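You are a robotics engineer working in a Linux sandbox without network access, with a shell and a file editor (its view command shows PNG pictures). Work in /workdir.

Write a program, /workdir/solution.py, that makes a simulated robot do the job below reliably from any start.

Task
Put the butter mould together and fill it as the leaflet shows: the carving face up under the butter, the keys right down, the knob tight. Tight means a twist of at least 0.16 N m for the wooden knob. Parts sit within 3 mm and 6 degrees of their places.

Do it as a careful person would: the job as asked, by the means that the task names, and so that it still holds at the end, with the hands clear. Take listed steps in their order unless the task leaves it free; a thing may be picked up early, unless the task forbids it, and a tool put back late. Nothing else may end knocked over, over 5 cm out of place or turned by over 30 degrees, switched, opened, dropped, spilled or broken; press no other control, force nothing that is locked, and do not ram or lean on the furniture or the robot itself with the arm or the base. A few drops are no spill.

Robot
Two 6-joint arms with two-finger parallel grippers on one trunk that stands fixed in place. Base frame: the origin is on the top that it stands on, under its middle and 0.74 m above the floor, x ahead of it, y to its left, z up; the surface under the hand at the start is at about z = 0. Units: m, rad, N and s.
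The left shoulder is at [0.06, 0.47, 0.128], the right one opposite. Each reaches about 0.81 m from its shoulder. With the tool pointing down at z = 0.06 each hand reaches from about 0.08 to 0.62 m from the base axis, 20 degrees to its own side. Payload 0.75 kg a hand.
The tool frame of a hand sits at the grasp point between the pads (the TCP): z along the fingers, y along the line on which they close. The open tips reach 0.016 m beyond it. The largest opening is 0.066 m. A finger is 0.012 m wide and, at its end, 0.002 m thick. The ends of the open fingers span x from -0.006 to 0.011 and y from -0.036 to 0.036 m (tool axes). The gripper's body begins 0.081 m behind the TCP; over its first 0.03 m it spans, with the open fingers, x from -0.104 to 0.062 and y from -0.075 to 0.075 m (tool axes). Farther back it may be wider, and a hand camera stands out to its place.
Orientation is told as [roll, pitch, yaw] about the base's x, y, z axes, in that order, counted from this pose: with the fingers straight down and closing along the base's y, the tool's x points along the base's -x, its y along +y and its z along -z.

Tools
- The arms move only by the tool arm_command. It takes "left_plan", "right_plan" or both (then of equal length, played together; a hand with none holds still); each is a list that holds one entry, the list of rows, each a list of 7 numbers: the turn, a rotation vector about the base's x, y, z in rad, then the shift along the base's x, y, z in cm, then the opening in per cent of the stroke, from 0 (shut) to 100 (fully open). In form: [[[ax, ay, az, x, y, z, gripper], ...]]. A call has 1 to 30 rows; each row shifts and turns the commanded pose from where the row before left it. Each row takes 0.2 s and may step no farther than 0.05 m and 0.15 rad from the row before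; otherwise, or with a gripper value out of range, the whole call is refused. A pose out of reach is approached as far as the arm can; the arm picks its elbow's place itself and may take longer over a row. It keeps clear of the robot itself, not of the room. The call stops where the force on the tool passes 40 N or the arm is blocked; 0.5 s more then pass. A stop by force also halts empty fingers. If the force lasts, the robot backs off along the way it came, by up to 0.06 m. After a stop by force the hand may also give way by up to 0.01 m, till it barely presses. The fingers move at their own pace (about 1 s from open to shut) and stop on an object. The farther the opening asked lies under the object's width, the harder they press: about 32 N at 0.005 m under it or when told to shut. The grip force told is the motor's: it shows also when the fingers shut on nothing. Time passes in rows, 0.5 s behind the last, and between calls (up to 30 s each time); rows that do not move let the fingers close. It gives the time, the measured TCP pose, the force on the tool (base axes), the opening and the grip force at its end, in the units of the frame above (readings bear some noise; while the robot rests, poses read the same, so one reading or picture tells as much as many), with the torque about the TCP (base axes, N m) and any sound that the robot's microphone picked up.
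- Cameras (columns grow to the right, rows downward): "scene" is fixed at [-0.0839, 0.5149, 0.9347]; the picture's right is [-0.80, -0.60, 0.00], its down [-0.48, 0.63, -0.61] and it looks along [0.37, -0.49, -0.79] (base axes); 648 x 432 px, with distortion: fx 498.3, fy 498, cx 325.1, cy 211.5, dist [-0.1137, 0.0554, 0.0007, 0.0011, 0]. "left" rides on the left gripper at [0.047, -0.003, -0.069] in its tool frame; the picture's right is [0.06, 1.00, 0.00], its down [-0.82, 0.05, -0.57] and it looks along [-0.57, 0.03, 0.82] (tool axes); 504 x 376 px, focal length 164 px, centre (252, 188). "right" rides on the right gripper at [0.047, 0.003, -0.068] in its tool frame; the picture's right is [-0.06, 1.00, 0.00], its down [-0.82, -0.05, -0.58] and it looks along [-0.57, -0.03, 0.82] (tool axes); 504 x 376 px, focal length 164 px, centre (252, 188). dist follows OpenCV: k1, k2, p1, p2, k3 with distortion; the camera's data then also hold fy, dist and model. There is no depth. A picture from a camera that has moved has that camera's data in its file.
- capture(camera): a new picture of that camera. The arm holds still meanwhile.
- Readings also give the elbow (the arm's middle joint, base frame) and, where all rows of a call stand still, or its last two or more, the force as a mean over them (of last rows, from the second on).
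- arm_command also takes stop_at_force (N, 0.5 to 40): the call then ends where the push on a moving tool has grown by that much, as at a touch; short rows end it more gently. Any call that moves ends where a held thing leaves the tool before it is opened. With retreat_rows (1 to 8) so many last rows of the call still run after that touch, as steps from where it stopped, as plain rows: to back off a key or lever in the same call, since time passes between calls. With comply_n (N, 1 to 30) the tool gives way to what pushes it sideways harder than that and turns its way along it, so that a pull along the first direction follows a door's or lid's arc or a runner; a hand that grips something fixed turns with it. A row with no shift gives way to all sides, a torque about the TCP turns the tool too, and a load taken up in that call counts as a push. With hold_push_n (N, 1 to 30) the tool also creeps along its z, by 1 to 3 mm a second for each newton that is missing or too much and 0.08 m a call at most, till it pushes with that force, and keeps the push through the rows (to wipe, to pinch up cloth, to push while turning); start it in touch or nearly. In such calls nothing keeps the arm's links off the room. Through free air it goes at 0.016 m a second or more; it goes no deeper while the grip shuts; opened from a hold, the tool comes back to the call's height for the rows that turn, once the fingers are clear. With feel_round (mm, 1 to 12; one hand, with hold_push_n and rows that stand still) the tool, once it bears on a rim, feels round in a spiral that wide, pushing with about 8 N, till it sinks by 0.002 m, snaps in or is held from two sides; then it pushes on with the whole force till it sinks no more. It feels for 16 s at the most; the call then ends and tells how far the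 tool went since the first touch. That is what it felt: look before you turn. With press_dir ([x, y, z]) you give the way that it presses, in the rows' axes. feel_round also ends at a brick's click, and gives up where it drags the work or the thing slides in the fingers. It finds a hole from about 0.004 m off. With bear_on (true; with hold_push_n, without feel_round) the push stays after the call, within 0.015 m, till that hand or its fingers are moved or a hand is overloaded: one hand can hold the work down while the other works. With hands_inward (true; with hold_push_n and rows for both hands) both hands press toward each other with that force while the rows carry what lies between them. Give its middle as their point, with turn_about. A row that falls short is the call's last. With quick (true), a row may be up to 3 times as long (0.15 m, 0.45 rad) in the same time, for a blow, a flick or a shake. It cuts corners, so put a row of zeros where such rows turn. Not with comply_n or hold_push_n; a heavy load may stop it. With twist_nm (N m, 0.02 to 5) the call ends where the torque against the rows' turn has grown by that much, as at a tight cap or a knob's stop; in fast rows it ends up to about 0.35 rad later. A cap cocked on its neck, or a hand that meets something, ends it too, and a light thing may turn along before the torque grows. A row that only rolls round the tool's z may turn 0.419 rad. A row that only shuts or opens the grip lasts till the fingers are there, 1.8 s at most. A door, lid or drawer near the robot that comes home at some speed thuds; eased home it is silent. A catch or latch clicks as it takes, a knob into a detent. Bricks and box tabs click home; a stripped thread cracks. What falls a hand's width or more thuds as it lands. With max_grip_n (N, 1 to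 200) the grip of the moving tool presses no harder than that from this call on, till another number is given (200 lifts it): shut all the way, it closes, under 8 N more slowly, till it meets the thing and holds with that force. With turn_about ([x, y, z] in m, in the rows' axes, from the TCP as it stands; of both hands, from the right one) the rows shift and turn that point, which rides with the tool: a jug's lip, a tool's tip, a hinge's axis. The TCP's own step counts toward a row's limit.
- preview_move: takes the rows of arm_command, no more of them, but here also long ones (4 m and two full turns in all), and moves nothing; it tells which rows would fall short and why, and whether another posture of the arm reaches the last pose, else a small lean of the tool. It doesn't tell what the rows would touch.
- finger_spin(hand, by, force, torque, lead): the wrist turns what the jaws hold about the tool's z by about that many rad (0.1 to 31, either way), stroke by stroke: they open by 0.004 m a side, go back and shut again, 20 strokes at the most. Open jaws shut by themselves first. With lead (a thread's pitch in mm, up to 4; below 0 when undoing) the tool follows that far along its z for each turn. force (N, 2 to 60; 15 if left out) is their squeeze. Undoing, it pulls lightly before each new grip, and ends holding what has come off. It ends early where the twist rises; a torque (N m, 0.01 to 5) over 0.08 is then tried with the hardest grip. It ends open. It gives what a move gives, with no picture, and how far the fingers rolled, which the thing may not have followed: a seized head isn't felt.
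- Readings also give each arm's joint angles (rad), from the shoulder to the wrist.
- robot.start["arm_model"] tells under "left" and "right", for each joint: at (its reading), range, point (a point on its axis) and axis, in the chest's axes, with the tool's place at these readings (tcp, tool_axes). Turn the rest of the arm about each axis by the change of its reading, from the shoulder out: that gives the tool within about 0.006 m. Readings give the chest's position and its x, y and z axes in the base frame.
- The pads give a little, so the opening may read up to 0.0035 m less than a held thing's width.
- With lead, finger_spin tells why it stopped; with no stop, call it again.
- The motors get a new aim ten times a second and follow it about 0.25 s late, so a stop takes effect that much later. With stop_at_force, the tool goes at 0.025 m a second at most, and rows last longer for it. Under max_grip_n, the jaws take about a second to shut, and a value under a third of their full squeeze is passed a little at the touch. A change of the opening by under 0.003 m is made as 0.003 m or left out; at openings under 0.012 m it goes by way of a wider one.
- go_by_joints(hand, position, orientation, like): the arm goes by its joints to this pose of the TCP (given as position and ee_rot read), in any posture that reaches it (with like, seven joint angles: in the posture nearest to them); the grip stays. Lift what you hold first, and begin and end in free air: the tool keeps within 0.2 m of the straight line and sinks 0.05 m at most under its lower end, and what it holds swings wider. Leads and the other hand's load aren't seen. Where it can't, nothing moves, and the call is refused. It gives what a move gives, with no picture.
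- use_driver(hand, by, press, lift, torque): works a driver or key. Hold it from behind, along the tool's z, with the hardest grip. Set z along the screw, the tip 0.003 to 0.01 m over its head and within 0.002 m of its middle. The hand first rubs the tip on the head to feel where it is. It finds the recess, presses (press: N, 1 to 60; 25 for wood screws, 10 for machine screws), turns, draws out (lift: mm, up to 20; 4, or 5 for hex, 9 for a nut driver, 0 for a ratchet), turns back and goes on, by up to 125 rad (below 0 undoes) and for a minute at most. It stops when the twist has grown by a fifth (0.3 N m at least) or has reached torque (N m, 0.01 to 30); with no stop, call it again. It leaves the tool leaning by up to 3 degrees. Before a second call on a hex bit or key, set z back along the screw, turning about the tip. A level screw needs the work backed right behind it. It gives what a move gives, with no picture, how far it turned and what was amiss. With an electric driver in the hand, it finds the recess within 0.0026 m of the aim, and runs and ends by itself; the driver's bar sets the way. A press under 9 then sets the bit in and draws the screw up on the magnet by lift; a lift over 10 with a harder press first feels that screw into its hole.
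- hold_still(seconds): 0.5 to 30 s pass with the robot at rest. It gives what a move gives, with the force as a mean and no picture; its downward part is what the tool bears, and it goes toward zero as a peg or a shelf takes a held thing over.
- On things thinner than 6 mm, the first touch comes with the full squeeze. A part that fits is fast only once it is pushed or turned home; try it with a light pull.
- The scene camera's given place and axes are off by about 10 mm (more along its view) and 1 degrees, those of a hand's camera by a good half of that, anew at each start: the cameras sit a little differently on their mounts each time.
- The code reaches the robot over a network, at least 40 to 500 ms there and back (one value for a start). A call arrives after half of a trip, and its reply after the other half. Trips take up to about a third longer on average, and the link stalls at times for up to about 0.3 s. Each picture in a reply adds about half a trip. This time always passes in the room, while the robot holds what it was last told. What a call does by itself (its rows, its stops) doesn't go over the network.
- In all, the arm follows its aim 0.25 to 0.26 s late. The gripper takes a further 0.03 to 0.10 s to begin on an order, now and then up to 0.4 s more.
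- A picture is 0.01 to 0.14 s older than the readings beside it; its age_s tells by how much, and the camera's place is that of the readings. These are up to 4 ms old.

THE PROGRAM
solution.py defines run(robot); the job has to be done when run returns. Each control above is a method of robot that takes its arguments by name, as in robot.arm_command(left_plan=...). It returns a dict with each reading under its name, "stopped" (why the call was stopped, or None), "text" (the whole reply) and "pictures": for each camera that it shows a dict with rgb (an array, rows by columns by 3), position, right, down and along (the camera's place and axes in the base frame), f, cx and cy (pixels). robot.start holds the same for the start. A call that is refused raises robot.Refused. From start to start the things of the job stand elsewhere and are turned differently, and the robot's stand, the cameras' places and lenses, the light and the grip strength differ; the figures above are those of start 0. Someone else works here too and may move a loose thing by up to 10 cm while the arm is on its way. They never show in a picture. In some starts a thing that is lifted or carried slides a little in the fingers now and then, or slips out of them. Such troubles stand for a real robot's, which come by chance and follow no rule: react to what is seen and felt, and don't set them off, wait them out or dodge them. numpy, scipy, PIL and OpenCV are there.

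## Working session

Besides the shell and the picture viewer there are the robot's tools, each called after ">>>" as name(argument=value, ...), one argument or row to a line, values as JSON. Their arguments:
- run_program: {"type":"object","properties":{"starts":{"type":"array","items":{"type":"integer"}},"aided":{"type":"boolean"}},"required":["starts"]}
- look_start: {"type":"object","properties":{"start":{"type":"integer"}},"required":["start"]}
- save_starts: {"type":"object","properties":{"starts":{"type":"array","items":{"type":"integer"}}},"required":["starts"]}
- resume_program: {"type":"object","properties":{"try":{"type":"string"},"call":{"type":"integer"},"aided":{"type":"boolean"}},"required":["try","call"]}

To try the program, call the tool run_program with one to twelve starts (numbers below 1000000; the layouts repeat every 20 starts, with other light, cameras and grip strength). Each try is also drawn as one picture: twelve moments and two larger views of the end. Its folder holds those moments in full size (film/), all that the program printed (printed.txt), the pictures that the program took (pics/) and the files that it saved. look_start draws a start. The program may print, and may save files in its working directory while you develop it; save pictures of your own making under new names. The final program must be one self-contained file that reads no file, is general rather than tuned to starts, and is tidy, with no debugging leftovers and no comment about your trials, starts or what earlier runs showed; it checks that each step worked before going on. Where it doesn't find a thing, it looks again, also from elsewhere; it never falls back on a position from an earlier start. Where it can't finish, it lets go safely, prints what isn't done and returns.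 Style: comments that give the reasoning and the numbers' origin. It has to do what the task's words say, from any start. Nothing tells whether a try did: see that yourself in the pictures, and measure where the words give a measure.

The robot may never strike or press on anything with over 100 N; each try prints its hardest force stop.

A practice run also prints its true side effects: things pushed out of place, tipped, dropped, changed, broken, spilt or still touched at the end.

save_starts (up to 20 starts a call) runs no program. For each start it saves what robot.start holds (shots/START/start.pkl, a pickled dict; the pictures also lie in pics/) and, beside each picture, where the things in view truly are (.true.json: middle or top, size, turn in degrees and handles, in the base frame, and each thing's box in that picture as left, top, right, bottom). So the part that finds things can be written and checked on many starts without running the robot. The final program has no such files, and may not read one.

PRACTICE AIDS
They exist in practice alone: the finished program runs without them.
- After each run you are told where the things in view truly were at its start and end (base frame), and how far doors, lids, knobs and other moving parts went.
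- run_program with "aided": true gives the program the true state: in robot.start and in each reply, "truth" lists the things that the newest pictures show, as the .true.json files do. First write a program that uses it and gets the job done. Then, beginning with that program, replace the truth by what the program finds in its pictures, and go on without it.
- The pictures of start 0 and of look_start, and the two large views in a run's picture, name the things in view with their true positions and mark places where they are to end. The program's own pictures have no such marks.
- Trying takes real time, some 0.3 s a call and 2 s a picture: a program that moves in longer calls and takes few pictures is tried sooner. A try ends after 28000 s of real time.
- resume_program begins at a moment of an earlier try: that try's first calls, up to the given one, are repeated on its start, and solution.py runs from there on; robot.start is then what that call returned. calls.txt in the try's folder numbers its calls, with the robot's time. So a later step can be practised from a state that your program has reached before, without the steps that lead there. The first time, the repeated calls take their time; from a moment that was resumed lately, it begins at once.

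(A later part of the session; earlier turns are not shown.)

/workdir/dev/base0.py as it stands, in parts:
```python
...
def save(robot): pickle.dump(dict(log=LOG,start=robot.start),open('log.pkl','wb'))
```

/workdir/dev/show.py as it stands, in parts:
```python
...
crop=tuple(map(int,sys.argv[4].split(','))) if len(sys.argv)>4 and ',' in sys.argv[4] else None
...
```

```bash
cd /workdir; cat dev/x_dev.py dev/lg.py dev/show.py dev/lib.py; ls runs; ls runs/*030* ; ls start0/pics
```

```text
# ---- development shim: logs, checkpoints
import pickle, io, os, time, traceback, json
CFG = json.load(open('/workdir/dev/cfg.json')) if os.path.exists('/workdir/dev/cfg.json') else {}
np.set_printoptions(linewidth=200, suppress=True, precision=2)
LOG = dict(views=[], lines=[], calls=0, truth=None, t=0, label='')
def note(*a):
    LOG['lines'].append(f"[{LOG['calls']} {LOG['t']:.0f}s] " + ' '.join(str(x) for x in a))
class Proxy:
    def __init__(s, robot): s.r = robot; s.start = robot.start; s.Refused = robot.Refused
    def __getattr__(s, name):
        def call(**k):
            try: r = getattr(s.r, name)(**k)
            except s.r.Refused as e: note('REFUSED', name, e); raise
            LOG['calls'] += 1; LOG['t'] = r.get('t', LOG['t']); LOG['reply'] = r
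            if r.get('truth') is not None and name == 'capture': _moved(r['truth']); LOG['truth'] = r['truth']
            if r.get('stopped'): note('STOPPED', name, r['stopped'])
            if r.get('sound') or 'ound' in r.get('text', '').replace('round', ''): note('SOUND', r.get('sound'), [l for l in r['text'].split('\n') if 'ound' in l])
            if name not in ('arm_command', 'capture', 'go_by_joints'): note(name, k, r['text'][:700].replace('\n', ' | '))
            return r
        return call
SEEN = []
def _moved(truth):
    new = [t for t in truth if not any(t['name'] == o['name'] and norm(np.array(t['centre']) - o['centre']) < 0.0025 and abs(wrap(t['yaw'] - o['yaw'], 360)) < 3 and abs(t['tilt'] - o['tilt']) < 3 for o in SEEN)]
    if new and LOG['label'] != 'survey' and SEEN: note('   true', *[f"{t['name'].split()[-2]} {t['centre']} {t['yaw']} {t['tilt']};" for t in new])
    SEEN.extend(new)
def _names(): return {id(v): k for k, v in globals().items() if isinstance(v, (Shape, type)) and k[0] != '_' and (isinstance(v, Shape) or v.__module__ == __name__)}
def dumps(o):
    N = _names(); f = io.BytesIO()
    class P(pickle.Pickler):
        def persistent_id(s, x): return 'ROBOT' if isinstance(x, Proxy) else N.get(id(x))
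    P(f).dump(o); return f.getvalue()
def loads(b, robot=None):
    class U(pickle.Unpickler):
        def persistent_load(s, k): return robot if k == 'ROBOT' else globals()[k]
    return U(io.BytesIO(b)).load()
def rel(job, T):
    A = inv(job.plinth.T) @ T; R = A[:3, :3]
    if R[0, 0] < 0: R = R @ rot(Z * np.pi)
    return f'{A[:3, 3] / MM - [0, 0, 22]} {rotvec(R) / DEG}'
def wrap_method(cls, name, after, before=None):
    f = getattr(cls, name)
    def g(s, *a, **k):
        if before: before(s, *a, **k)
        try: r = f(s, *a, **k)
        except Trouble:
            if name in ('watch', 'check_loose'): after(s, None, *a, **k)
            raise
        after(s, r, *a, **k); return r
    setattr(cls, name, g)
def keep(job, hand, view, tag=''):
    B = job.bodies
    e = dict(rgb=view.rgb, T=view.T, told=view.told, q=view.q, f=view.f, blind=np.packbits(view.blind), side=hand.side, width=view.width, call=LOG['calls'], label=LOG['label'] + tag,
        bodies=[(b.shape, b.T, b.name) for b in B], seats=[b.seat for b in B], load=B.index(hand.load) if hand.load else None, hold=hand.load.local if hand.load else None, mount=hand.mount, lens=hand.lens, truth=LOG['truth'])
    if LOG['views'] and LOG['views'][-1]['rgb'] is view.rgb: LOG['views'][-1] = e
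    else: LOG['views'].append(e)
def _look(s, view, hand, *a):
    keep(s, hand, view); LOG['view'] = view
    o = f'look#{len(LOG["views"]) - 1} {view.score:.2f} left {hand.leftover * 1000}'
    if hand.load: o += f'\n      load {hand.load.score:.2f} at {rel(s, hand.load.T)} tips {apply(hand.grasp, TIP) / MM} {rotvec(hand.grasp[:3, :3] @ GRASPS[hand.load.shape].pose(np.sign(hand.load.local[0, 1]) * -1, 0)[:3, :3].T) / DEG}'
    note(o)
def _watch(s, view, hand):
    keep(s, hand, LOG['view']); o = f'\n      mould {s.plinth.score:.2f} at {gap(s.plinth.T, LOG.setdefault("plinth", s.plinth.T))[[0, 1, 5]] / [MM, MM, DEG]}'
    if hand.load: o += f'\n      now {rel(s, hand.load.T)}'
    for b in s.seated():
        if b.shape in (END_BOARD, KNOB, PRESSER) or not hand.load: o += f'\n      {b.name[:2]} {gap(b.local, b.seat) / np.repeat([MM, DEG], 3)}'
    LOG['lines'][-1] += o
def _loose(s, r, hand, body, *a):
    keep(s, hand, LOG['view']); LOG['lines'].append(f'      {body.name} {body.score:.2f} at {rel(s, body.T)}')
class Stop(Exception): pass
def install():
    global best_fit
    wrap_method(Bench, 'look', _look); wrap_method(Bench, 'watch', _watch); wrap_method(Bench, 'check_loose', _loose)
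    wrap_method(Bench, 'glance', lambda s, v, hand, *a: keep(s, hand, v, ' glance'))
    wrap_method(Bench, 'locate', lambda s, r, b, v, *a: note('locate', b.name, r, f'{b.score:.2f} at', rel(s, b.T), len(v)))
    wrap_method(Bench, 'map_table', lambda s, r, v: note('mapped', np.array([b.score for b in s.bodies]), np.array([[w.score for w in v[h]] for h in s.hands]).ravel(), 'leaflet', rel(s, s.leaflet.T)))
    wrap_method(Worker, 'plan', lambda s, r, hand, body, *a, **k: note('plan', hand.side, body.name, f'{r[0]:.2f}', r[1], None if r[2] is None else f'z {r[2][:3, 2]} x {r[2][:3, 0]}'))
    bf = best_fit
    def best_fit(item, doubt, views, bodies, reach, hiding=(), guesses=(), judge=support):
        T = item.T; b = judge(views, bodies, hiding) if judge is not support else 0
        r = bf(item, doubt, views, bodies, reach, hiding, guesses, judge)
        if isinstance(item, Body) and guesses: note('wide', NAMES.get(item.shape, item.name), f'{float(b):.2f} to {r[0]:.2f} at', gap(item.T, T) / np.repeat([MM, DEG], 3))
        return r
    wrap_method(Bench, 'confirm', lambda s, r, v, b: note('confirmed', b.name, f'{b.score:.2f} at n', len(matches(v, [b], s.others(b)))))
    def _mv(s, r, *T, n='', **k):
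        p = s.load.local[:3, 3] if s.load else TIP; T = [t for t in T if np.ndim(t) == 2]
        note(n, s.side[0], 'off', (apply(s.T, p) - apply(T[-1], p)) / MM, gap(s.T, T[-1])[3:] / DEG, f'q2 {s.q[2]:.2f}', f'tw {s.twist:.2f} w {s.width / MM:.1f}')
    for n in ('travel', 'move'): wrap_method(Hand, n, lambda s, r, *T, n=n, **k: _mv(s, r, *T, n=n))
    def _bring(s, r, *T, **k): LOG['lines'][-1] = LOG['lines'][-1].split(' move ')[0] + f' bring miss {r} now {rel(s, s.hand.load.T)} trim {s.trim / MM}'
    wrap_method(Worker, 'bring', _bring)
    wrap_method(Worker, 'enter', lambda s, r, *a, **k: note('entered', s.trim / MM))
    wrap_method(Hand, 'grip', lambda s, r, o, **k: note('grip', f'{o / MM:.0f} -> {s.width / MM:.1f}', LOG['reply'].get(s.side + '_grasp_force')))
    advance = Job.advance
    def _advance(job):
        i = LOG['i']; LOG['i'] += 1; LOG['job'] = job
        LOG['label'] = 'survey' if not job.mapped else 'search' if job.lost else 'review' if not job.reviewed else NAMES[job.due()[0][0]] if job.due() else 'end'
        LOG['checks'][i] = (LOG['calls'], dumps(job)); LOG['steps'].append(f"{i}:{LOG['label'].split()[0]}@{LOG['calls']}")
        if i >= CFG.get('last', 999) or LOG['troubles'] > CFG.get('troubles', 6): raise Stop
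        note('=====', i, LOG['label'])
        try: return advance(job)
        except Trouble as t:
            note('TROUBLE', t); LOG['troubles'] += 1; LOG['steps'].append('!'); raise
    Job.advance = _advance
_run = run
def run(robot):
    global Job
    install(); robot = Proxy(robot); LOG.update(i=0, checks={}, steps=[], troubles=0); cls = Job
    try:
        if CFG.get('resume'):
            old = pickle.load(open(f"/workdir/runs/{CFG['resume']}/checks.pkl", 'rb')); LOG['i'] = first = CFG['first']
            job = loads(old[first][1], robot); LOG['calls'] = old[first][0]
            LOG['checks'] = {k: v for k, v in old.items() if k < first}
            cls.__new__ = lambda c, *a: job; cls.__init__ = lambda s, r: None
        if robot.start.get('truth'): _moved(robot.start['truth'])
        _run(robot)
    except Stop: pass
    except Exception:
        note(traceback.format_exc()); print(traceback.format_exc()[-600:])
    print(' '.join(LOG['steps']), f"t {LOG['t']:.0f} cpu {time.process_time():.0f}")
    open('log.txt', 'w').write('\n'.join(LOG['lines']) + '\n'); open('views.pkl', 'wb').write(dumps(LOG['views'])); pickle.dump(LOG['checks'], open('checks.pkl', 'wb'))
import sys,glob,re
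# lg.py run step[,step] [maxlines] : compact log of steps
f=(glob.glob(f'/workdir/runs/{sys.argv[1]}/log.txt')+glob.glob(f'/workdir/runs/{sys.argv[1]}*/log.txt'))[0];steps=sys.argv[2].split(',');on=False;out=[]
for l in open(f).read().split('\n'):
    m=re.search(r'===== (\d+)',l)
    if m: on=m.group(1) in steps
    if on:
        l=re.sub(r'\[(\d+) \d+s\]',r'\1',l);l=re.sub(r' +',' ',l).replace('[ ','[').replace(' ]',']')
        l=re.sub(r"-?\d+\.\d\d+",lambda m:m.group(0) if m.string[m.end():m.end()+3] in (" at"," le") else f"{float(m.group(0)):.1f}",l) if 'fine' not in sys.argv else l
        if 'left [' in l and 'all' not in sys.argv: l=l[:l.index(' left [')]
        if l.startswith(' ') and out and not l.startswith(' File'): out[-1]+=' |'+l
        else: out.append(l)
a=[x for x in sys.argv[3:] if ':' in x]
if a: i,j=a[0].split(':');out=out[int(i) if i else None:int(j) if j else None]
if 'looks' in sys.argv: out=[l for l in out if ' move ' not in l and ' travel ' not in l]
print('\n'.join(l[:260] for l in out))
exec(open('/workdir/dev/lib.py').read())
# show.py run idx,idx [scale] [crop x0,y0,x1,y1] [raw]
V=load_views(sys.argv[1]);idx=[int(i) for i in sys.argv[2].split(',')];sc=float(sys.argv[3]) if len(sys.argv)>3 else 1.3
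crop=tuple(map(int,sys.argv[4].split(','))) if len(sys.argv)>4 and ',' in sys.argv[4] else None
ims=[];lab=[]
for i in idx:
    v=V[i];finger_blind(v)
    if 'both' in sys.argv: ims.append(overlay(v,[],sc,crop));lab.append('')
    ims.append(overlay(v,[] if 'raw' in sys.argv else v.bodies,sc,crop));lab.append(f"{i} {v.e['label']}")
grid(ims,cols=max(1,min(len(ims),int(1990//ims[0].shape[1]) if 'both' not in sys.argv else 2)),labels=lab)
import pickle,sys,os
for _f in ('g_geom','g_shape','g_models','g_vision','g_hand','g_bench','g_job'):
  if os.path.exists(f'/workdir/dev/{_f}.py'):
    exec(compile(open(f'/workdir/dev/{_f}.py').read(),_f,'exec'))
from PIL import Image,ImageDraw
np.set_printoptions(linewidth=200,suppress=True,precision=2)
def truth_bodies(things):
    out=[]
    M={'mould plinth':PLINTH,'end board':END_BOARD,'side board':SIDE_BOARD,'walnut key':KEY,'carved block':BLOCK,'butter block':BUTTER,'presser plate':PRESSER,'wooden knob':KNOB,'mould board':MOULD_TRAY,'butter board':BUTTER_TRAY}
    for t in things:
        if t['name'] in M:
            c=t['centre'];out.append(Body(M[t['name']],pose([c[0],c[1],t['foot_top_z'][0]],yaw=(t['yaw']+90)*DEG),t['name']))
    return out
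def start_truth(s):
    import json
    return json.load(open(f'/workdir/shots/{s%20}/pics/000_scene.true.json'))['things']
def overlay(view,bodies,scale=2,crop=None,gamma=0.8,sp=2.5,blind=False):
    a=(255*(view.rgb/255.)**gamma).astype(np.uint8)
    if blind: a=np.where(view.blind[...,None],a//2+np.array([60,0,0],np.uint8),a)
    x0,y0,x1,y1=crop or (0,0,*view.size)
    im=Image.fromarray(a).crop((x0,y0,x1,y1)).resize((int((x1-x0)*scale),int((y1-y0)*scale)),Image.BICUBIC);d=ImageDraw.Draw(im)
    for b in bodies:
        e=Edges(view,b,[o for o in bodies if o is not b],sp)
        for (u,v) in (e.uv+0.5-[x0,y0])*scale: d.rectangle([u-0.5,v-0.5,u+0.5,v+0.5],fill=(0,255,255))
    return np.array(im)
def grid(ims,out='/workdir/pics/a.png',cols=2,labels=None):
    H=max(i.shape[0] for i in ims);W=max(i.shape[1] for i in ims)
    im=Image.new('RGB',(W*cols,H*((len(ims)+cols-1)//cols)))
    for i,a in enumerate(ims):
        p=Image.fromarray(a)
        if labels is not None: ImageDraw.Draw(p).text((4,4),str(labels[i]),fill=(255,255,0))
        im.paste(p,((i%cols)*W,(i//cols)*H))
    im.save(out)
def dark_mask(v):
    g=cv2.GaussianBlur(v.rgb,(0,0),1.5).astype(int)
    m=((g.max(2)<75)&(g[...,0]-g[...,2]<12))|(g.max(2)<35)
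    m=cv2.morphologyEx(m.astype(np.uint8),cv2.MORPH_OPEN,np.ones((7,7)))
    n,l=cv2.connectedComponents(m);keep=set(l[:,0])|set(l[:,-1])|set(l[-1]);keep.discard(0)
    return cv2.dilate(np.isin(l,list(keep)).astype(np.uint8),np.ones((7,7)))>0
def load_cams(runs=('007_start1','007_start15','007_start18')):
    out=[]
    for r in runs:
        P=pickle.load(open(f'/workdir/runs/{r}/cams.pkl','rb'));B=truth_bodies(start_truth(P['s']));V=[]
        for e in P['views']:
            v=View(e['pic']);v.T=e['T'];v.blind=dark_mask(v);v.hand=e['hand'];v.sharp=not(P['s']==18 and e['hand']=='left');V.append(v)
        out.append((B,V))
    return out
def ortho(items,o,a,b,ra,rb,px=6,top=6,lift=1.5,tick=10):
    """items: (view, body, all bodies); plane o+u*a+v*b in the body's frame (mm); seen from the side of a x b"""
    o,a,b=(np.array(t,float) for t in(o,a,b));n=np.cross(a,b)
    U,W=np.meshgrid(np.arange(ra[0],ra[1],1/px)+.5/px,np.arange(rb[1],rb[0],-1/px)-.5/px)
    L=(o+U[...,None]*a+W[...,None]*b)*MM;c=[]
    for v,body,B in items:
        cen=apply(body.T,L.mean((0,1)));d=v.T[:3,3]-cen;cs=unit(d)@body.T[:3,:3]@n
        uv,dep=v.project(apply(body.T,L[::20,::20].reshape(-1,3)))
        if cs>0.25 and v.sharp and v.shows(uv,dep).mean()>0.6: c.append((cs**0.8/norm(d),v,body,B))
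    c.sort(key=lambda t:-t[0]);acc=0;wt=1e-9
    for s,v,body,B in c[:top]:
        P=apply(body.T,L);uv,dep=v.project(P);im=cv2.remap(v.rgb.astype(np.float32),uv.astype(np.float32),None,cv2.INTER_CUBIC)
        w=v.shows(uv,dep).astype(np.float32);Ps=apply(body.T,L[::4,::4]+n*lift*MM);hid=np.zeros(Ps.shape[:2],bool)
        for ob in B:
            if ob.shape not in (MOULD_TRAY,BUTTER_TRAY) or body is ob: hid|=ob.hides(v.T[:3,3],Ps.reshape(-1,3)).reshape(hid.shape)
        w=w*(1.001-cv2.resize(hid.astype(np.float32),w.shape[::-1]))*s**4
        acc=acc+im*w[...,None];wt=wt+w
    im=np.clip(acc/wt[...,None],0,255);lo,hi=np.percentile(im,[0.5,99.5]);im=(255*np.clip((im-lo)/(hi-lo),0,1)**0.7).astype(np.uint8)
    p=Image.fromarray(im);d=ImageDraw.Draw(p)
    for u in range(int(np.ceil(ra[0]/tick))*tick,int(ra[1]),tick):
        d.text(((u-ra[0])*px+2,0),str(u),fill=(0,255,255))
        for w in range(int(np.ceil(rb[0]/tick))*tick,int(rb[1]),tick):
            x,y=(u-ra[0])*px,(rb[1]-w)*px;d.line([x-2,y,x+2,y],fill=(0,255,255));d.line([x,y-2,x,y+2],fill=(0,255,255));d.text((0,y-5),str(w),fill=(0,255,255))
    return np.array(p)
class Fake:
    def __init__(s,start): s.start=start
def fake(s): return Fake(pickle.load(open(f'/workdir/shots/{s%20}/start.pkl','rb')))
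def survey_data(run):
    P=pickle.load(open(f'/workdir/runs/{run}/log.pkl','rb'));H={s:Hand(Fake(P['start']),s) for s in('left','right')};V={'left':[],'right':[]}
    for e in P['log']:
        T=e['told'];v=View(dict(rgb=e['rgb'],f=e['f'],cx=252,cy=188,position=T[:3,3],right=T[:3,0],down=T[:3,1],along=T[:3,2]));v.q=e['q'];v.width=0.066;v.hand=H[e['side']];V[e['side']].append(v);H[e['side']].lenses=[e['lens']]
    return P,H,V
_src=open('/workdir/dev/x_dev.py').read()
exec(_src[_src.index('import pickle'):_src.index('def install')])
import glob
def rundir(run):
    run=str(run)
    return run if os.path.isdir(run) else (glob.glob(f'/workdir/runs/{run}')+glob.glob(f'/workdir/runs/{run}*'))[0]
def load_views(run):
    out=[]
    for e in loads(open(rundir(run)+'/views.pkl','rb').read()):
        T=e['told'];v=View(dict(rgb=e['rgb'],f=e['f'],cx=252,cy=188,position=T[:3,3],right=T[:3,0],down=T[:3,1],along=T[:3,2]))
        v.T=e['T'];v.q=e['q'];v.width=e['width'];v.e=e;v.blind=np.unpackbits(e['blind']).reshape(v.blind.shape)>0
        v.bodies=[Body(*b) for b in e['bodies']];v.score=1;out.append(v)
    return out
def load_job(run,i): return loads(pickle.load(open(rundir(run)+'/checks.pkl','rb'))[i][1])
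def finger_blind(v):
    h=Hand.__new__(Hand);h.lens=v.e['mount'];h.errors=np.zeros(15);h.mask(v)
def plot(series,w=640,h=260,title='',xy=False):
    im=Image.new('RGB',(w,h),'white');d=ImageDraw.Draw(im);cols=['red','blue','green','orange','purple','black']
    S=[(np.asarray(s[0],float),np.asarray(s[1],float)) if xy else (np.arange(len(s)),np.asarray(s,float)) for s in series]
    x0,x1=min(s[0].min() for s in S),max(s[0].max() for s in S);y0,y1=min(s[1].min() for s in S),max(s[1].max() for s in S)
    f=lambda x,y:(35+(x-x0)/(x1-x0+1e-9)*(w-45),h-15-(y-y0)/(y1-y0+1e-9)*(h-30))
    for y in np.linspace(y0,y1,5): d.line([f(x0,y),f(x1,y)],fill=(220,220,220));d.text((0,f(x0,y)[1]-5),f'{y:.1f}',fill='black')
    for x in np.linspace(x0,x1,5): d.text((f(x,y0)[0]-12,h-12),f'{x:.1f}',fill='black')
    for (x,y),c in zip(S,cols*5):
        P=[f(a,b) for a,b in zip(x,y)];d.line(P,fill=c)
        for p in P: d.rectangle([p[0]-1,p[1]-1,p[0]+1,p[1]+1],fill=c)
    d.text((50,0),title,fill='black');return np.array(im)
002_start18
003_start18
004_start18
005_start15
006_start1
006_start15
006_start3
007_start1
007_start15
007_start18
008_start1
009_start1
010_start1
011_start1
012_start1
013_start0
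013_start1
013_start2
013_start3
013_start4
013_start5
013_start6
013_start7
013_start8
013_start9
014_start1
014_start15
014_start9
015_start1
015_start15
015_start9
016_start1
016_start2
017_start1
018_start1
018_start15
018_start2
019_start1
020_start1
020_start2
021_start1
021_start15
022_start1
022_start15
023_start1
024_start1
025_start1
026_start1
027_start1
028_start1
029_start0
029_start10
029_start11
029_start15
029_start2
029_start3
029_start4
029_start5
029_start6
029_start7
029_start8
029_start9
030_start4
030_start7
runs/030_start4:
calls.txt
checks.pkl
film
film.png
log.txt
pics
printed.txt
solution.py
views.pkl

runs/030_start7:
calls.txt
checks.pkl
film
film.png
log.txt
pics
printed.txt
solution.py
views.pkl
000_left.json
000_left.png
000_right.json
000_right.png
000_scene.json
000_scene.png
```

```bash
cd /workdir; cat runs/030_start4/printed.txt; cat runs/030_start7/printed.txt; python3 dev/lg.py 030_start4 6,7,8 | head -150
```

```text
Trouble: the key does not go in.
The mould is together and filled, and the knob is tight.
0:survey@0 1:end@43 2:end@76 3:carved@108 4:side@137 5:side@197 6:key@267 7:key@306 8:key@345 ! 9:review@412 10:key@415 11:key@444 12:butter@482 13:presser@515 14:knob@546 15:end@696 t 1407 cpu 82
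Trouble: the carved block is not in its seat.
Trouble: the key does not go in.
Trouble: the key is not in its seat.
Trouble: the right arm was stopped in row 7 (right hand): the held thing left the tool; the commanded pose is now the measured one.
Trouble: the butter has slipped out.
The mould is together and filled, and the knob is tight.
0:survey@0 1:end@43 2:end@75 3:carved@107 ! 4:review@138 5:carved@140 6:side@169 7:side@220 8:key@271 9:key@310 10:key@349 ! 11:review@415 12:key@418 13:key@447 ! 14:review@517 15:key@519 16:butter@562 ! 17:review@575 ! 18:search@580 19:review@605 20:butter@607 21:presser@643 22:knob@676 23:end@824 t 1439 cpu 98
267 ===== 6 key
267 plan right key 3.2 0.0 z [0. 0.6 -0.8] x [-0. -0.8 -0.6]
267 plan right key 3.2 0.0 z [0. 0.6 -0.8] x [-0. -0.8 -0.6]
267 plan right key 3.2 0.0 z [0. 0.6 -0.8] x [-0. -0.8 -0.6]
267 plan right key 3.2 0.0 z [0. 0.6 -0.8] x [-0. -0.8 -0.6]
268 travel l off [0.5 0.1 -0.6] [-0.1 -0.2 0.1] q2 2.1 tw 0.0 w 65.7
270 travel r off [-0.6 -0.7 0.1] [-0.2 -0.1 -0.1] q2 2.3 tw 0.0 w 36.0
271 look#81 0.80 | key 0.71 at [-83.5 -170.2 -12.0] [0.0 0.3 -0.8]
272 move r off [1.3 0.2 0.9] [-0.0 -0.2 -0.3] q2 2.3 tw 0.0 w 36.0
273 look#82 0.80 | key 0.75 at [-83.5 -170.2 -11.9] [-0.0 0.5 -0.8]
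274 move r off [0.8 -0.1 1.2] [0.1 -0.4 -0.3] q2 2.3 tw 0.1 w 36.0
275 grip 0 -> 18.0 33.5
276 move r off [-1.7 -0.4 -0.9] [-0.1 -0.0 0.5] q2 2.2 tw 0.0 w 18.0
277 true walnut [0.2, -0.2, 0.1] -89.0 1;
277 look#83 0.78 | load 0.79 at [-85.5 -169.2 22.6] [0.9 1.0 -0.3] tips [0.1 0.7 60.2] [34.5 -1.0 -0.1]
278 travel r off [-0.1 -0.7 16.4] [1.1 -0.8 0.3] q2 0.8 tw 0.0 w 18.0
279 true walnut [0.4, 0.1, 0.1] -89.0 2;
279 look#84 0.81 | load 0.84 at [55.9 58.8 88.5] [0.8 -0.8 0.3] tips [0.1 0.6 60.3] [34.5 -1.0 -0.1] | mould 0.83 at [-0.4 -0.2 0.2] | now [55.9 59.0 88.7] [0.7 -0.8 -0.1] | en [0. 0. 0. 0. 0. -0.] | en [0.4 -0.0 -0.0 -0.7 -0.1 -0.1]
280 bring miss [-0.4 0.1 1.4] now [55.1 59.4 69.6] [-0.3 0.0 -0.1] trim [0. 0. 0.]
281 true walnut [0.4, 0.1, 0.1] -89.0 0;
281 look#85 0.82 | load 0.83 at [55.6 59.5 68.8] [-0.3 -0.1 0.0] tips [-0.2 0.4 60.7] [34.6 -0.9 -0.2] | mould 0.85 at [-0.0 0.4 0.6] | now [55.5 58.5 69.0] [-0.4 -0.1 -0.4] | en [-0. 0. 0. 0. 0. -0.] | en [0.3 -0.4 -0.1 -0.6 -0.1 -0.6]
282 bring miss [1.3 -0.4 -1.5] now [53.3 59.0 52.6] [0.2 -0.1 -0.3] trim [0. 0. 0.]
283 true walnut [0.4, 0.1, 0.1] -89.0 1;
283 look#86 0.82 | load 0.81 at [53.6 58.7 52.5] [-0.2 -0.1 -0.2] tips [-0.2 0.3 60.7] [34.9 -0.8 -0.1] | mould 0.82 at [0.1 0.2 0.6] | now [53.5 58.8 52.7] [-0.2 -0.2 -0.2] | en [0. 0. 0. 0. 0. -0.] | en [0.2 -0.2 0.0 -0.6 -0.1 -0.8]
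284 bring miss [-0.7 0.1 -1.2] now [51.4 58.6 50.3] [-0.0 0.0 -0.1] trim [0. 0. 0.]
285 bring miss [-0.5 -0.4 -0.8] now [51.2 59.1 47.4] [0.1 -0.1 -0.3] trim [0. 0. 0.]
286 bring miss [-0.6 -0.3 1.5] now [51.2 59.0 42.6] [0.2 -0.1 -0.3] trim [-0.3 -0.2 -0.5]
287 bring miss [1.1 0.7 -0.7] now [49.5 57.9 42.3] [-0.2 0.1 0.0] trim [-0.7 -0.4 0.4]
288 bring miss [0.3 -0.8 -1.9] now [50.3 59.4 41.] [0.3 -0.0 0.1] trim [-0.7 -0.4 0.4]
289 bring miss [-0.1 0.9 -1.1] now [50.8 57.7 37.7] [-0.1 -0.2 0.1] trim [-0.7 -0.4 0.4]
290 true walnut [0.4, 0.1, 0.1] -88.0 1;
290 look#87 0.83 | load 0.76 at [51.0 57.5 37.4] [-0.2 -0.3 0.2] tips [-0.2 0.3 60.7] [34.9 -0.8 -0.1] | mould 0.85 at [0.1 -0.4 0.7] | now [51.0 58.0 37.5] [-0.2 -0.3 0.1] | en [0. 0. 0. 0. 0. -0.] | en [0.0 -0.3 0.1 -0.3 -0.4 -0.6]
290 entered [-0.7 -0.4 0.4]
291 bring miss [-0.3 -0.6 0.5] now [50.7 58.9 33.3] [0.2 -0.2 -0.2] trim [-0.7 -0.4 0.4]
292 bring miss [0.8 -0.1 0.9] now [49.6 58.3 29.2] [0.1 -0.0 -0.1] trim [-0.7 -0.4 0.4]
293 bring miss [0.5 -0.9 -2.8] now [49.9 59.2 29.3] [0.4 -0.1 -0.2] trim [-0.7 -0.4 0.4]
294 bring miss [-0.1 -0.2 -1.6] now [50.5 58.5 24.4] [0.1 -0.2 -0.4] trim [-0.7 -0.4 0.4]
295 bring miss [0.3 -0.9 -2.8] now [50.1 59.1 21.9] [0.1 -0.3 -0.0] trim [-0.7 -0.4 0.4]
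296 bring miss [0.9 0.1 -0.9] now [49.5 58.2 16.4] [0.2 -0.2 0.1] trim [-0.7 -0.4 0.4]
297 bring miss [-0.8 -1.6 -2.5] now [51.2 59.8 14.2] [0.5 -0.4 -0.0] trim [-0.7 -0.4 0.4]
298 bring miss [0.4 0.0 -0.9] now [50.0 58.2 9.0] [0.2 -0.1 -0.1] trim [-0.7 -0.4 0.4]
299 bring miss [-1.0 -0.9 -4.0] now [51.4 59.2 8.5] [0.5 -0.4 -0.3] trim [-0.7 -0.4 0.4]
300 true walnut [0.4, 0.1, 0.1] -89.0 1;
300 look#88 0.82 | load 0.66 at [50.9 58.9 8.3] [0.6 -0.2 -0.2] tips [-0.1 0.6 60.6] [34.7 -1.0 -0.1] | mould 0.82 at [0.1 -0.9 0.7] | now [51.0 59.6 7.7] [0.7 -0.4 -0.1] | en [0. 0. 0. 0. 0. -0.] | en [0.1 -0.0 0.2 -0.7 0.1 -1.0]
301 move r off [-0.3 0.1 0.1] [-0.1 -0.1 -0.] q2 1.0 tw -0.0 w 18.0
302 grip 28 -> 27.9 0.1
303 move r off [-3.7 2.4 0.5] [-0.1 -0.0 0.1] q2 1.1 tw -0.1 w 27.9
304 look#89 0.82 | mould 0.84 at [0.0 -0.8 0.8] | si [0.5 0.1 -0.1 0.3 -0.0 -0.1] | si [-0.4 0.0 0.1 0.4 -1.2 -0.5] | ke [0.2 -0.1 0.0 -0.6 0.3 0.1] | en [0. 0. 0. -0. 0. -0.] | en [-0.1 -0.1 0.1 -0.9 -0.4 -0.8] | ca [0.2 -0.0 -0.0 -0.2 -0.1 0.0]
305 travel r off [-0.8 -0.3 -0.2] [-0.3 -0. -0.0] q2 0.7 tw 0.0 w 66.0
306 look#90 0.70 | mould 0.84 at [-0.9 0.3 -0.0] | si [0.4 -0.3 0.0 -0.1 0.5 0.8] | si [-0.5 -0.4 0.0 -0.2 -0.3 0.4] | ke [-0.1 0.1 -0. -0.1 -0.1 0.2] | en [-0.1 -0.2 -0.0 0.1 0.3 0.0] | en [-0.1 -0.1 -0.1 -0.2 -1.0 -0.2] | ca [0.1 -0.5 0.0 0.5 -0.1 -0.8]
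306 confirmed key 0.75 at n 87
306 ===== 7 key
306 plan right key 2.0 0.0 z [0. -0.3 -0.9] x [-0. 0.9 -0.3]
306 plan right key 2.0 0.0 z [0. -0.3 -0.9] x [-0. 0.9 -0.3]
306 plan right key 2.0 0.0 z [0. -0.3 -0.9] x [-0. 0.9 -0.3]
308 travel r off [0.9 1.7 -1.0] [0.3 -0.2 0.0] q2 1.7 tw 0.1 w 36.0
309 look#91 0.77 | key 0.70 at [-84.0 -230.5 -12.2] [0.0 -0.2 -0.6]
310 move r off [0.6 2.1 0.9] [0.6 -0.4 0.1] q2 1.8 tw 0.0 w 36.0
311 look#92 0.76 | key 0.71 at [-84. -230.6 -12.2] [-0. -0.2 -0.6]
312 move r off [-0.1 1.1 -1.6] [0.5 -0.2 0.4] q2 1.9 tw 0.0 w 36.0
313 grip 0 -> 18.0 33.5
314 move r off [-1.1 -0.9 -3.6] [-0.2 0.2 -0.1] q2 1.8 tw -0.0 w 18.0
315 true walnut [0.2, -0.2, 0.1] -90.0 1;
315 look#93 0.77 | load 0.70 at [-84.9 -231.3 19.8] [-0.3 -0.1 -0.8] tips [-0.1 0.5 56.7] [-19.6 -0.1 0.2]
317 travel r off [-0.3 2.7 36.3] [3.4 -1.3 -0.1] q2 0.8 tw -0.0 w 18.0
318 true walnut [0.3, 0.1, 0.2] 91.0 3;
318 look#94 0.79 | load 0.82 at [-55.7 62.0 107.3] [2.8 -1.5 -0.1] tips [0.1 1.0 56.6] [-20.3 -0.1 0.2] | mould 0.80 at [-0.8 -0.1 0.1] | now [-56.0 62.5 107.3] [2.8 -1.5 -0.3] | en [0. 0. 0. -0. -0. -0.] | en [-0.2 -0.1 -0.0 -0.2 -0.7 -0.2]
319 bring miss [1.4 -0.4 0.1] now [-56.8 59.7 70.3] [0.3 -0.1 0.2] trim [0. 0. 0.]
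320 true walnut [0.3, 0.1, 0.1] 91.0 0;
320 look#95 0.77 | load 0.82 at [-55.5 59.3 71.7] [-0.0 0.0 0.4] tips [0.1 1.0 56.6] [-20.3 -0.1 0.2] | mould 0.80 at [-1.3 -0.4 0.3] | now [-55.5 59.7 71.3] [0.0 -0.1 0.2] | en [0. 0. 0. -0. -0. -0.] | en [0.3 -0.1 0.1 -0.6 0.6 0.4]
321 bring miss [1.4 -0.0 2.5] now [-54.9 59.2 49.2] [0.1 -0.1 0.1] trim [0. 0. 0.]
322 true walnut [0.3, 0.1, 0.1] 91.0 0;
322 look#96 0.77 | load 0.80 at [-55.0 59.8 48.7] [0.1 -0.1 0.0] tips [0.1 1.0 56.6] [-20.3 -0.1 0.2] | mould 0.82 at [-0.9 -0.5 0.2] | now [-55.6 60.0 48.2] [0.2 -0.2 0.0] | en [-0. 0. 0. -0. -0. 0.] | en [0.1 -0.0 0. -0.6 -0.4 -0.3]
323 bring miss [2.1 1.1 1.3] now [-52.9 58.6 47.4] [-0.2 -0.1 0.0] trim [0. 0. 0.]
324 bring miss [1.2 -0.2 -1.5] now [-52. 59.9 47.6] [0.2 -0.2 0.0] trim [0. 0. 0.]
325 bring miss [0.9 -0.0 2.8] now [-51.7 59.8 40.8] [-0.1 0.1 0.1] trim [0.7 -0.1 -0.9]
326 bring miss [0.2 0.5 0.1] now [-51.0 59.2 41.1] [-0.1 0.0 0.1] trim [1.2 -0.1 0.8]
327 bring miss [-0.7 -0.8 -1.0] now [-50.1 60.5 39.7] [0.2 -0.1 0.0] trim [1.2 -0.1 0.8]
328 bring miss [-0.8 -0.5 -0.6] now [-50.0 60.1 36.8] [0.1 -0.1 0.0] trim [1.2 -0.1 0.8]
329 true walnut [0.3, 0.1, 0.1] 91.0 0;
329 look#97 0.75 | load 0.78 at [-49.8 58.7 36.8] [-1.4 -0.4 -0.1] tips [0.1 0.9 56.9] [-21.7 -0.4 0.3] | mould 0.81 at [-0.6 -0.6 0.2] | now [-50.2 58.9 36.2] [-1.3 -0.4 -0.1] | en [0. 0. 0. -0. -0. 0.] | en [-0.1 0.1 0.1 -0.7 -0.5 -1.0]
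329 entered [1.2 -0.1 0.8]
330 bring miss [0.1 -0.3 -0.1] now [-50.8 60.6 32.7] [-0.2 -0.1 -0.3] trim [1.2 -0.1 0.8]
331 bring miss [-0.4 -0.7 -1.1] now [-50.4 60.9 30.1] [0.1 -0.1 0.1] trim [1.2 -0.1 0.8]
332 bring miss [-0.1 0.8 0.9] now [-50.7 59.4 24.4] [-0.1 0.1 -0.0] trim [1.2 -0.1 0.8]
333 bring miss [-0.3 0.4 0.1] now [-50.4 59.9 21.6] [-0.2 0.1 -0.0] trim [1.2 -0.1 0.8]
334 bring miss [-1.1 -0.2 -3.4] now [-49.6 60.5 21.5] [-0.1 -0.2 -0.0] trim [1.2 -0.1 0.8]
335 bring miss [-0.5 -0.1 -1.0] now [-50.2 60.4 15.4] [0.1 -0.1 -0.2] trim [1.2 -0.1 0.8]
336 bring miss [-0.7 -0.6 -2.2] now [-50.1 60.8 13.1] [0.2 -0.1 -0.2] trim [1.2 -0.1 0.8]
337 bring miss [-1.1 -0.4 -2.0] now [-49.6 60.6 9.2] [0.3 -0.2 -0.4] trim [1.2 -0.1 0.8]
338 bring miss [-1.0 -0.7 -5.4] now [-49.7 60.9 9.] [0.4 -0.2 -0.1] trim [1.2 -0.1 0.8]
339 true walnut [0.3, 0.1, 0.1] 91.0 1;
339 look#98 0.76 | load 0.72 at [-49.8 60.8 9.3] [0.2 -0.2 -0.1] tips [0.1 0.9 56.9] [-21.7 -0.4 0.3] | mould 0.82 at [-1.0 0.2 0.2] | now [-49.5 60.6 8.5] [0.4 -0.2 -0.2] | en [-0. 0. 0. -0. -0. 0.] | en [-0.0 0.2 0.0 -1.3 0.6 0.1]
340 move r off [-0.0 -0.3 0.2] [-0.1 -0.2 0.0] q2 1.1 tw -0.0 w 18.0
341 grip 28 -> 27.9 0.1
342 move r off [-1.8 -0.7 -1.3] [-0.4 0.1 0.3] q2 1.1 tw -0.0 w 27.9
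343 look#99 0.77 | mould 0.82 at [-0.8 0.6 0.2] | si [0.8 -0.1 0.1 0.2 0.4 0.7] | si [-0.3 0.2 0.1 0.3 -0.2 0.0] | ke [0.5 -0.1 0.1 -0.2 0.5 0.2] | ke [-0.4 0.0 0.0 -0.5 -0. -0.3] | en [0. 0. 0. -0. -0. 0.] | en [-0.1 -0.1 -0.0 -0.4 0.5 0.1] | ca [-1. -0.1 -0.
344 travel r off [-2.6 0.3 -0.7] [-0.1 -0.2 0.2] q2 0.7 tw -0.0 w 66.0
345 look#100 0.80 | mould 0.84 at [-0.9 0.5 0.0] | si [0.3 0.0 0.0 -0.2 0.5 0.7] | si [-0.4 0.8 0.1 0.1 -0.3 -0.0] | ke [-0.0 0.1 0.0 -0.3 -0.1 -0.0] | ke [-0.5 0.1 -0.0 -0.4 -0.1 -0.6] | en [-0.3 0.1 -0.0 -0.2 0.5 -0.2] | en [0.1 0.2 -0.1 -0.4 -0.5 -0.4] | ca
345 confirmed key 0.84 at n 132
345 ===== 8 key
345 plan right key 1.5 0.0 z [0. 0.2 -1.0] x [-0. -1.0 -0.2]
345 plan right key 1.5 0.0 z [0. 0.2 -1.0] x [-0. -1.0 -0.2]
347 travel r off [0.4 1.6 0.2] [0.0 -0.3 -0.2] q2 2.2 tw -0.0 w 36.0
348 look#101 0.82 | key 0.71 at [-84.3 -291.0 -12.1] [-0.1 0.1 -0.4]
349 move r off [0.4 1.0 0.5] [0.1 -0.3 -0.1] q2 2.3 tw 0.1 w 36.0
350 look#102 0.80 | key 0.72 at [-84.4 -290.8 -12.2] [-0.1 0.1 -0.2]
351 move r off [-0.5 1.4 1.3] [0.5 -0.3 -0.1] q2 2.3 tw 0.0 w 36.0
352 grip 0 -> 18.0 32.9
353 move r off [-0.3 -0.5 -0.2] [-0.0 -0.1 -0.2] q2 2.2 tw -0.0 w 18.0
354 true walnut [0.2, -0.3, 0.1] -90.0 1;
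354 look#103 0.79 | load 0.74 at [-85.0 -290.9 23.0] [-0.1 -0.0 -0.4] tips [-0.4 1.6 59.9] [10.5 -0.4 -0.1]
355 travel r off [0.6 0.6 33.0] [2.8 -2.4 0.1] q2 0.9 tw 0.0 w 18.0
356 true walnut [0.4, -0.0, 0.2] -90.0 4;
356 look#104 0.80 | load 0.67 at [56.0 -59.0 102.5] [2.7 -2.8 0.2] tips [-0.3 2.7 61.7] [10.3 -0.0 -0.1] | mould 0.83 at [-1.0 0.9 0.2] | now [56.0 -59.3 102.5] [2.7 -2.8 0.0] | en [-0.1 0. 0. -0.3 0.1 0.] | en [-0.1 0.1 0.0 -0.4 0.1 -0.5]
357 bring miss [0.5 -0.5 0.4] now [54.0 -58.2 70.5] [0.0 0.0 -0.4] trim [0. 0. 0.]
358 true walnut [0.4, -0.0, 0.1] -90.0 0;
358 look#105 0.82 | load 0.63 at [53.8 -57.9 70.7] [0.1 -0.0 -0.4] tips [-0.3 2.7 61.7] [10.3 -0.0 -0.1] | mould 0.81 at [-0.7 0.9 0.0] | now [53.6 -57.7 70.6] [0.1 -0.1 -0.3] | en [0.3 0.3 -0.0 -0.4 -0.4 -0.1] | en [0.1 0.2 0.0 -0.7 0.2 0.3]
359 bring miss [0.2 -1.1 0.3] now [54.2 -57.3 51.0] [0.1 -0.2 -0.2] trim [0. 0. 0.]
360 true walnut [0.4, -0.0, 0.1] -90.0 0;
360 look#106 0.85 | load 0.59 at [54.3 -57.0 51.3] [0.1 -0.2 -0.1] tips [-0.3 2.7 61.6] [10.3 -0.0 -0.1] | mould 0.84 at [-0.7 0.8 0.1] | now [54.2 -57.0 51.2] [0.1 -0.2 -0.1] | en [0.2 0.1 -0.0 -0.5 -0.5 -0.2] | en [-0.1 0.1 0.0 -0.5 -0.3 0.2]
361 bring miss [-0.7 -1.5 0.9] now [50.9 -57.0 48.5] [0.2 -0.2 -0.1] trim [0. 0. 0.]
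362 bring miss [0.2 -0.4 -1.2] now [50.0 -58.1 48.1] [0.1 -0.1 -0.1] trim [0. 0. 0.]
363 bring miss [-0.6 -1.1 0.9] now [50.9 -57.5 43.5] [0.2 -0.2 -0.2] trim [0.1 -0.3 -0.7]
364 bring miss [-0.9 -1.2 -1.3] now [51.1 -57.4 43.2] [0.4 -0.3 -0.2] trim [-0.2 -0.9 -0.2]
365 bring miss [-1.5 -2.0 -3.6] now [51.8 -56.6 43.0] [0.7 -0.6 -0.3] trim [-0.2 -0.9 -0.2]
366 true walnut [0.4, -0.0, 0.1] -90.0 1;
366 look#107 0.83 | load 0.65 at [52.1 -58.7 42.7] [-1.6 -0.8 -0.2] tips [-0.4 2.7 62.2] [12.4 0.1 -0.2] | mould 0.82 at [-0.7 0.6 0.1] | now [52.1 -58.6 42.4] [-1.6 -0.8 -0.2] | en [-0.2 0.4 0.1 -0.9 0.8 0.2] | en [-0.1 0.1 0.0 -0.4 -0.4 0.3]
367 bring miss [0.8 -1.3 1.1] now [50.3 -56.2 47.3] [0.1 -0.1 -0.2] trim [-0.2 -0.9 -0.2]
368 bring miss [0.8 -1. -0.3] now [50.3 -56.5 46.2] [0.1 -0.1 -0.2] trim [-0.2 -0.9 -0.2]
369 bring miss [-0.3 -0.6 0.7] now [51.4 -57.0 42.7] [0.1 -0.3 -0.3] trim [0.2 -1.5 -0.4]
370 bring miss [-0.6 -0.8 -1.7] now [51.6 -56.9 42.6] [0.2 -0.3 -0.3] trim [0.1 -1.9 0.0]
371 bring miss [-1.2 -1.1 -4.0] now [52.2 -56.5 42.4] [0.6 -0.5 -0.1] trim [0.1 -1.9 0.0]
372 look#108 0.78 | load 0.61 at [52.0 -56.6 42.8] [0.6 -0.4 -0.0] tips [-0.4 2.7 62.2] [12.4 0.1 -0.2] | mould 0.80 at [-0.6 0.3 0.1] | now [52.0 -56.6 42.5] [0.6 -0.4 -0.0] | en [0.1 0.2 0.1 -0.7 0.4 -0.1] | en [-0.2 0.1 0.0 -0.7 -0.7 0.5]
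373 bring miss [1.4 1.7 2.4] now [49.6 -60.7 46.4] [-0.2 0.2 0.2] trim [0.1 -1.9 0.0]
374 bring miss [-0.2 1.4 -0.6] now [51.1 -60.4 46.9] [-0.0 -0.0 -0.2] trim [0.1 -1.9 0.0]
375 bring miss [-1.4 -0.4 -1.0] now [52.4 -58.7 44.8] [0.4 -0.3 -0.4] trim [-0.1 -1.0 -0.4]
376 bring miss [-1.2 -0.9 -1.2] now [52.2 -58.1 42.5] [0.5 -0.3 -0.2] trim [-0.9 -1.3 -1.0]
377 bring miss [-1.6 -1. -3.6] now [52.5 -58.1 42.4] [0.6 -0.5 -0.2] trim [-0.9 -1.3 -1.0]
378 look#109 0.79 | load 0.61 at [51.9 -58.9 42.2] [-0.3 -0.1 -0.1] tips [-0.4 2.5 62.7] [13.4 -0.3 -0.2] | mould 0.80 at [-0.5 0.3 0.2] | now [51.9 -58.9 41.9] [-0.3 -0.1 -0.1] | en [-0.3 0.1 0.1 -0.8 0.4 -0.1] | en [-0.1 0.1 0.0 -0.6 -0.5 0.4]
379 bring miss [1.4 2.7 1.8] now [49.1 -59.9 47.0] [-0.3 0.0 -0.1] trim [-0.9 -1.3 -1.0]
380 bring miss [0.6 0.8 0.2] now [49.9 -58.1 46.1] [0.1 -0.2 -0.2] trim [-0.9 -1.3 -1.0]
381 bring miss [0.2 0.1 -0.1] now [50.3 -57.4 43.9] [0.1 -0.2 -0.2] trim [-0.5 -0.8 -0.9]
382 bring miss [-0.2 -0.7 -1.0] now [50.7 -56.7 42.3] [0.3 -0.2 -0.4] trim [-0.4 -0.7 -0.9]
383 bring miss [-1.6 -1.9 -3.0] now [52.1 -55.5 41.8] [0.7 -0.6 -0.4] trim [-0.4 -0.7 -0.9]
384 look#110 0.76 | load 0.60 at [51.7 -55.4 42.0] [0.7 -0.6 -0.4] tips [-0.3 2.5 62.7] [13.4 -0.3 -0.2] | mould 0.80 at [-0.5 0.3 0.1] | now [51.8 -55.4 41.6] [0.7 -0.6 -0.3] | en [-0.4 0.2 0.2 -0.7 1.0 0.2] | en [-0.1 0.1 0.0 -0.4 -0.1 0.0]
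385 bring miss [2.3 1.9 4.9] now [48.7 -61.6 43.4] [-0.3 0.3 -0.1] trim [-0.4 -0.7 -0.9]
386 bring miss [0.8 0.3 1.5] now [50.2 -60.0 44.3] [-0.1 0.0 -0.2] trim [-0.4 -0.7 -0.9]
387 bring miss [-0.3 -1.1 -0.5] now [51.3 -58.6 43.8] [0.2 -0.3 -0.4] trim [0.1 -0.5 -0.1]
388 bring miss [0. 0.5 -0.8] now [50.9 -60.3 41.6] [0.3 -0.2 -0.1] trim [-0.1 -1.2 -0.3]
```

View /workdir/runs/030_start4/film.png

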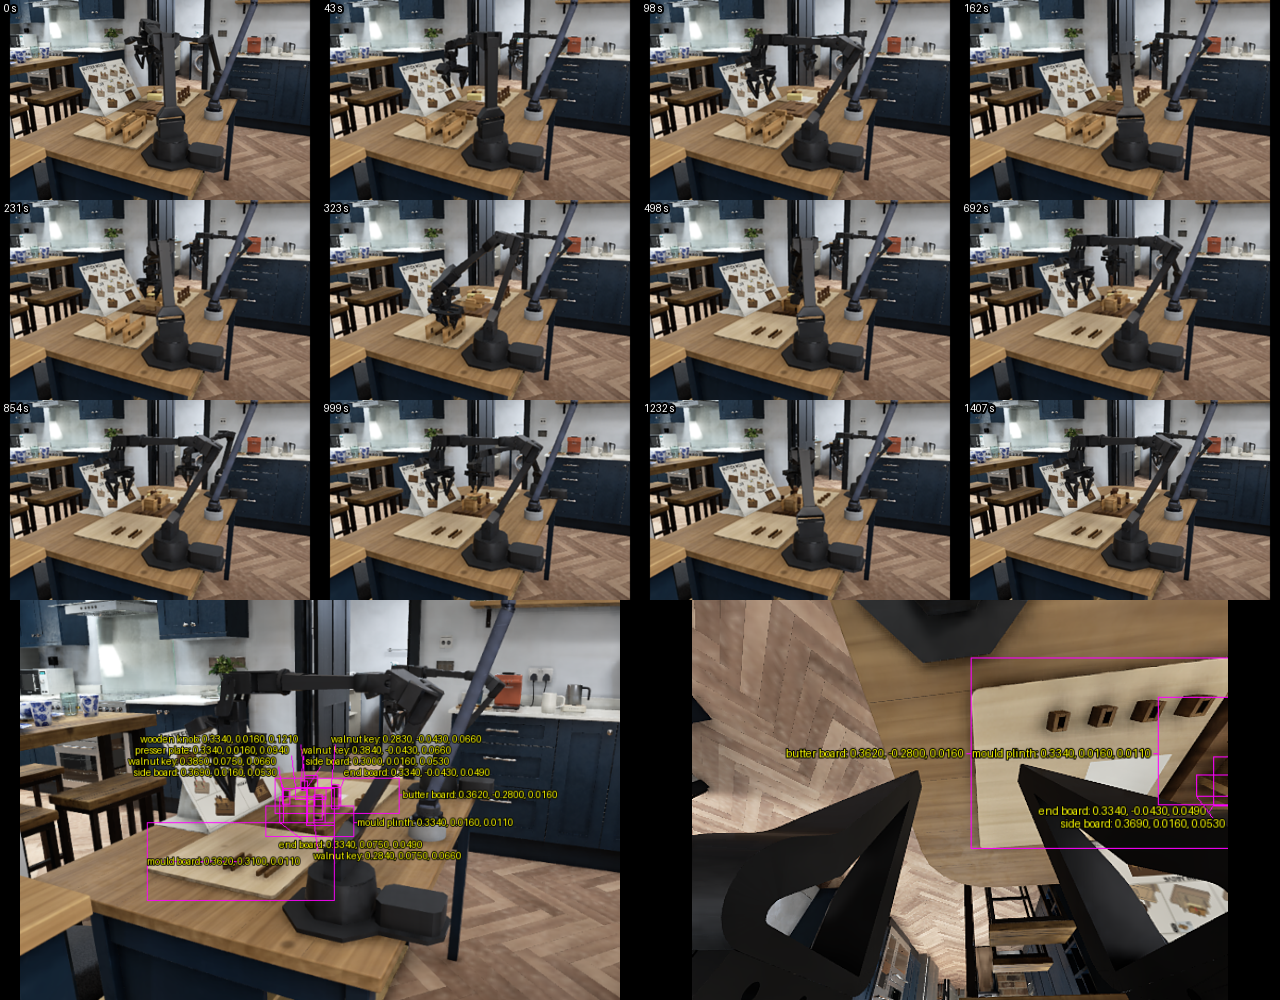

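```bash
cd /workdir; python3 dev/show.py 030_start4 103,104,106,107,109,110 3 150,90,360,300 both; python3 - <<'E'
from PIL import Image
im=Image.open('/workdir/pics/a.png');print(im.size)
w,h=im.size;H=h//6
o=Image.new('RGB',(w*2,H*3))
o.paste(im.crop((0,0,w,3*H)),(0,0));o.paste(im.crop((0,3*H,w,6*H)),(w,0));o=o.resize((1800,int(1800*o.size[1]/o.size[0])));o.save('/workdir/pics/a.png')
E
```

```text
(1260, 3780)
```

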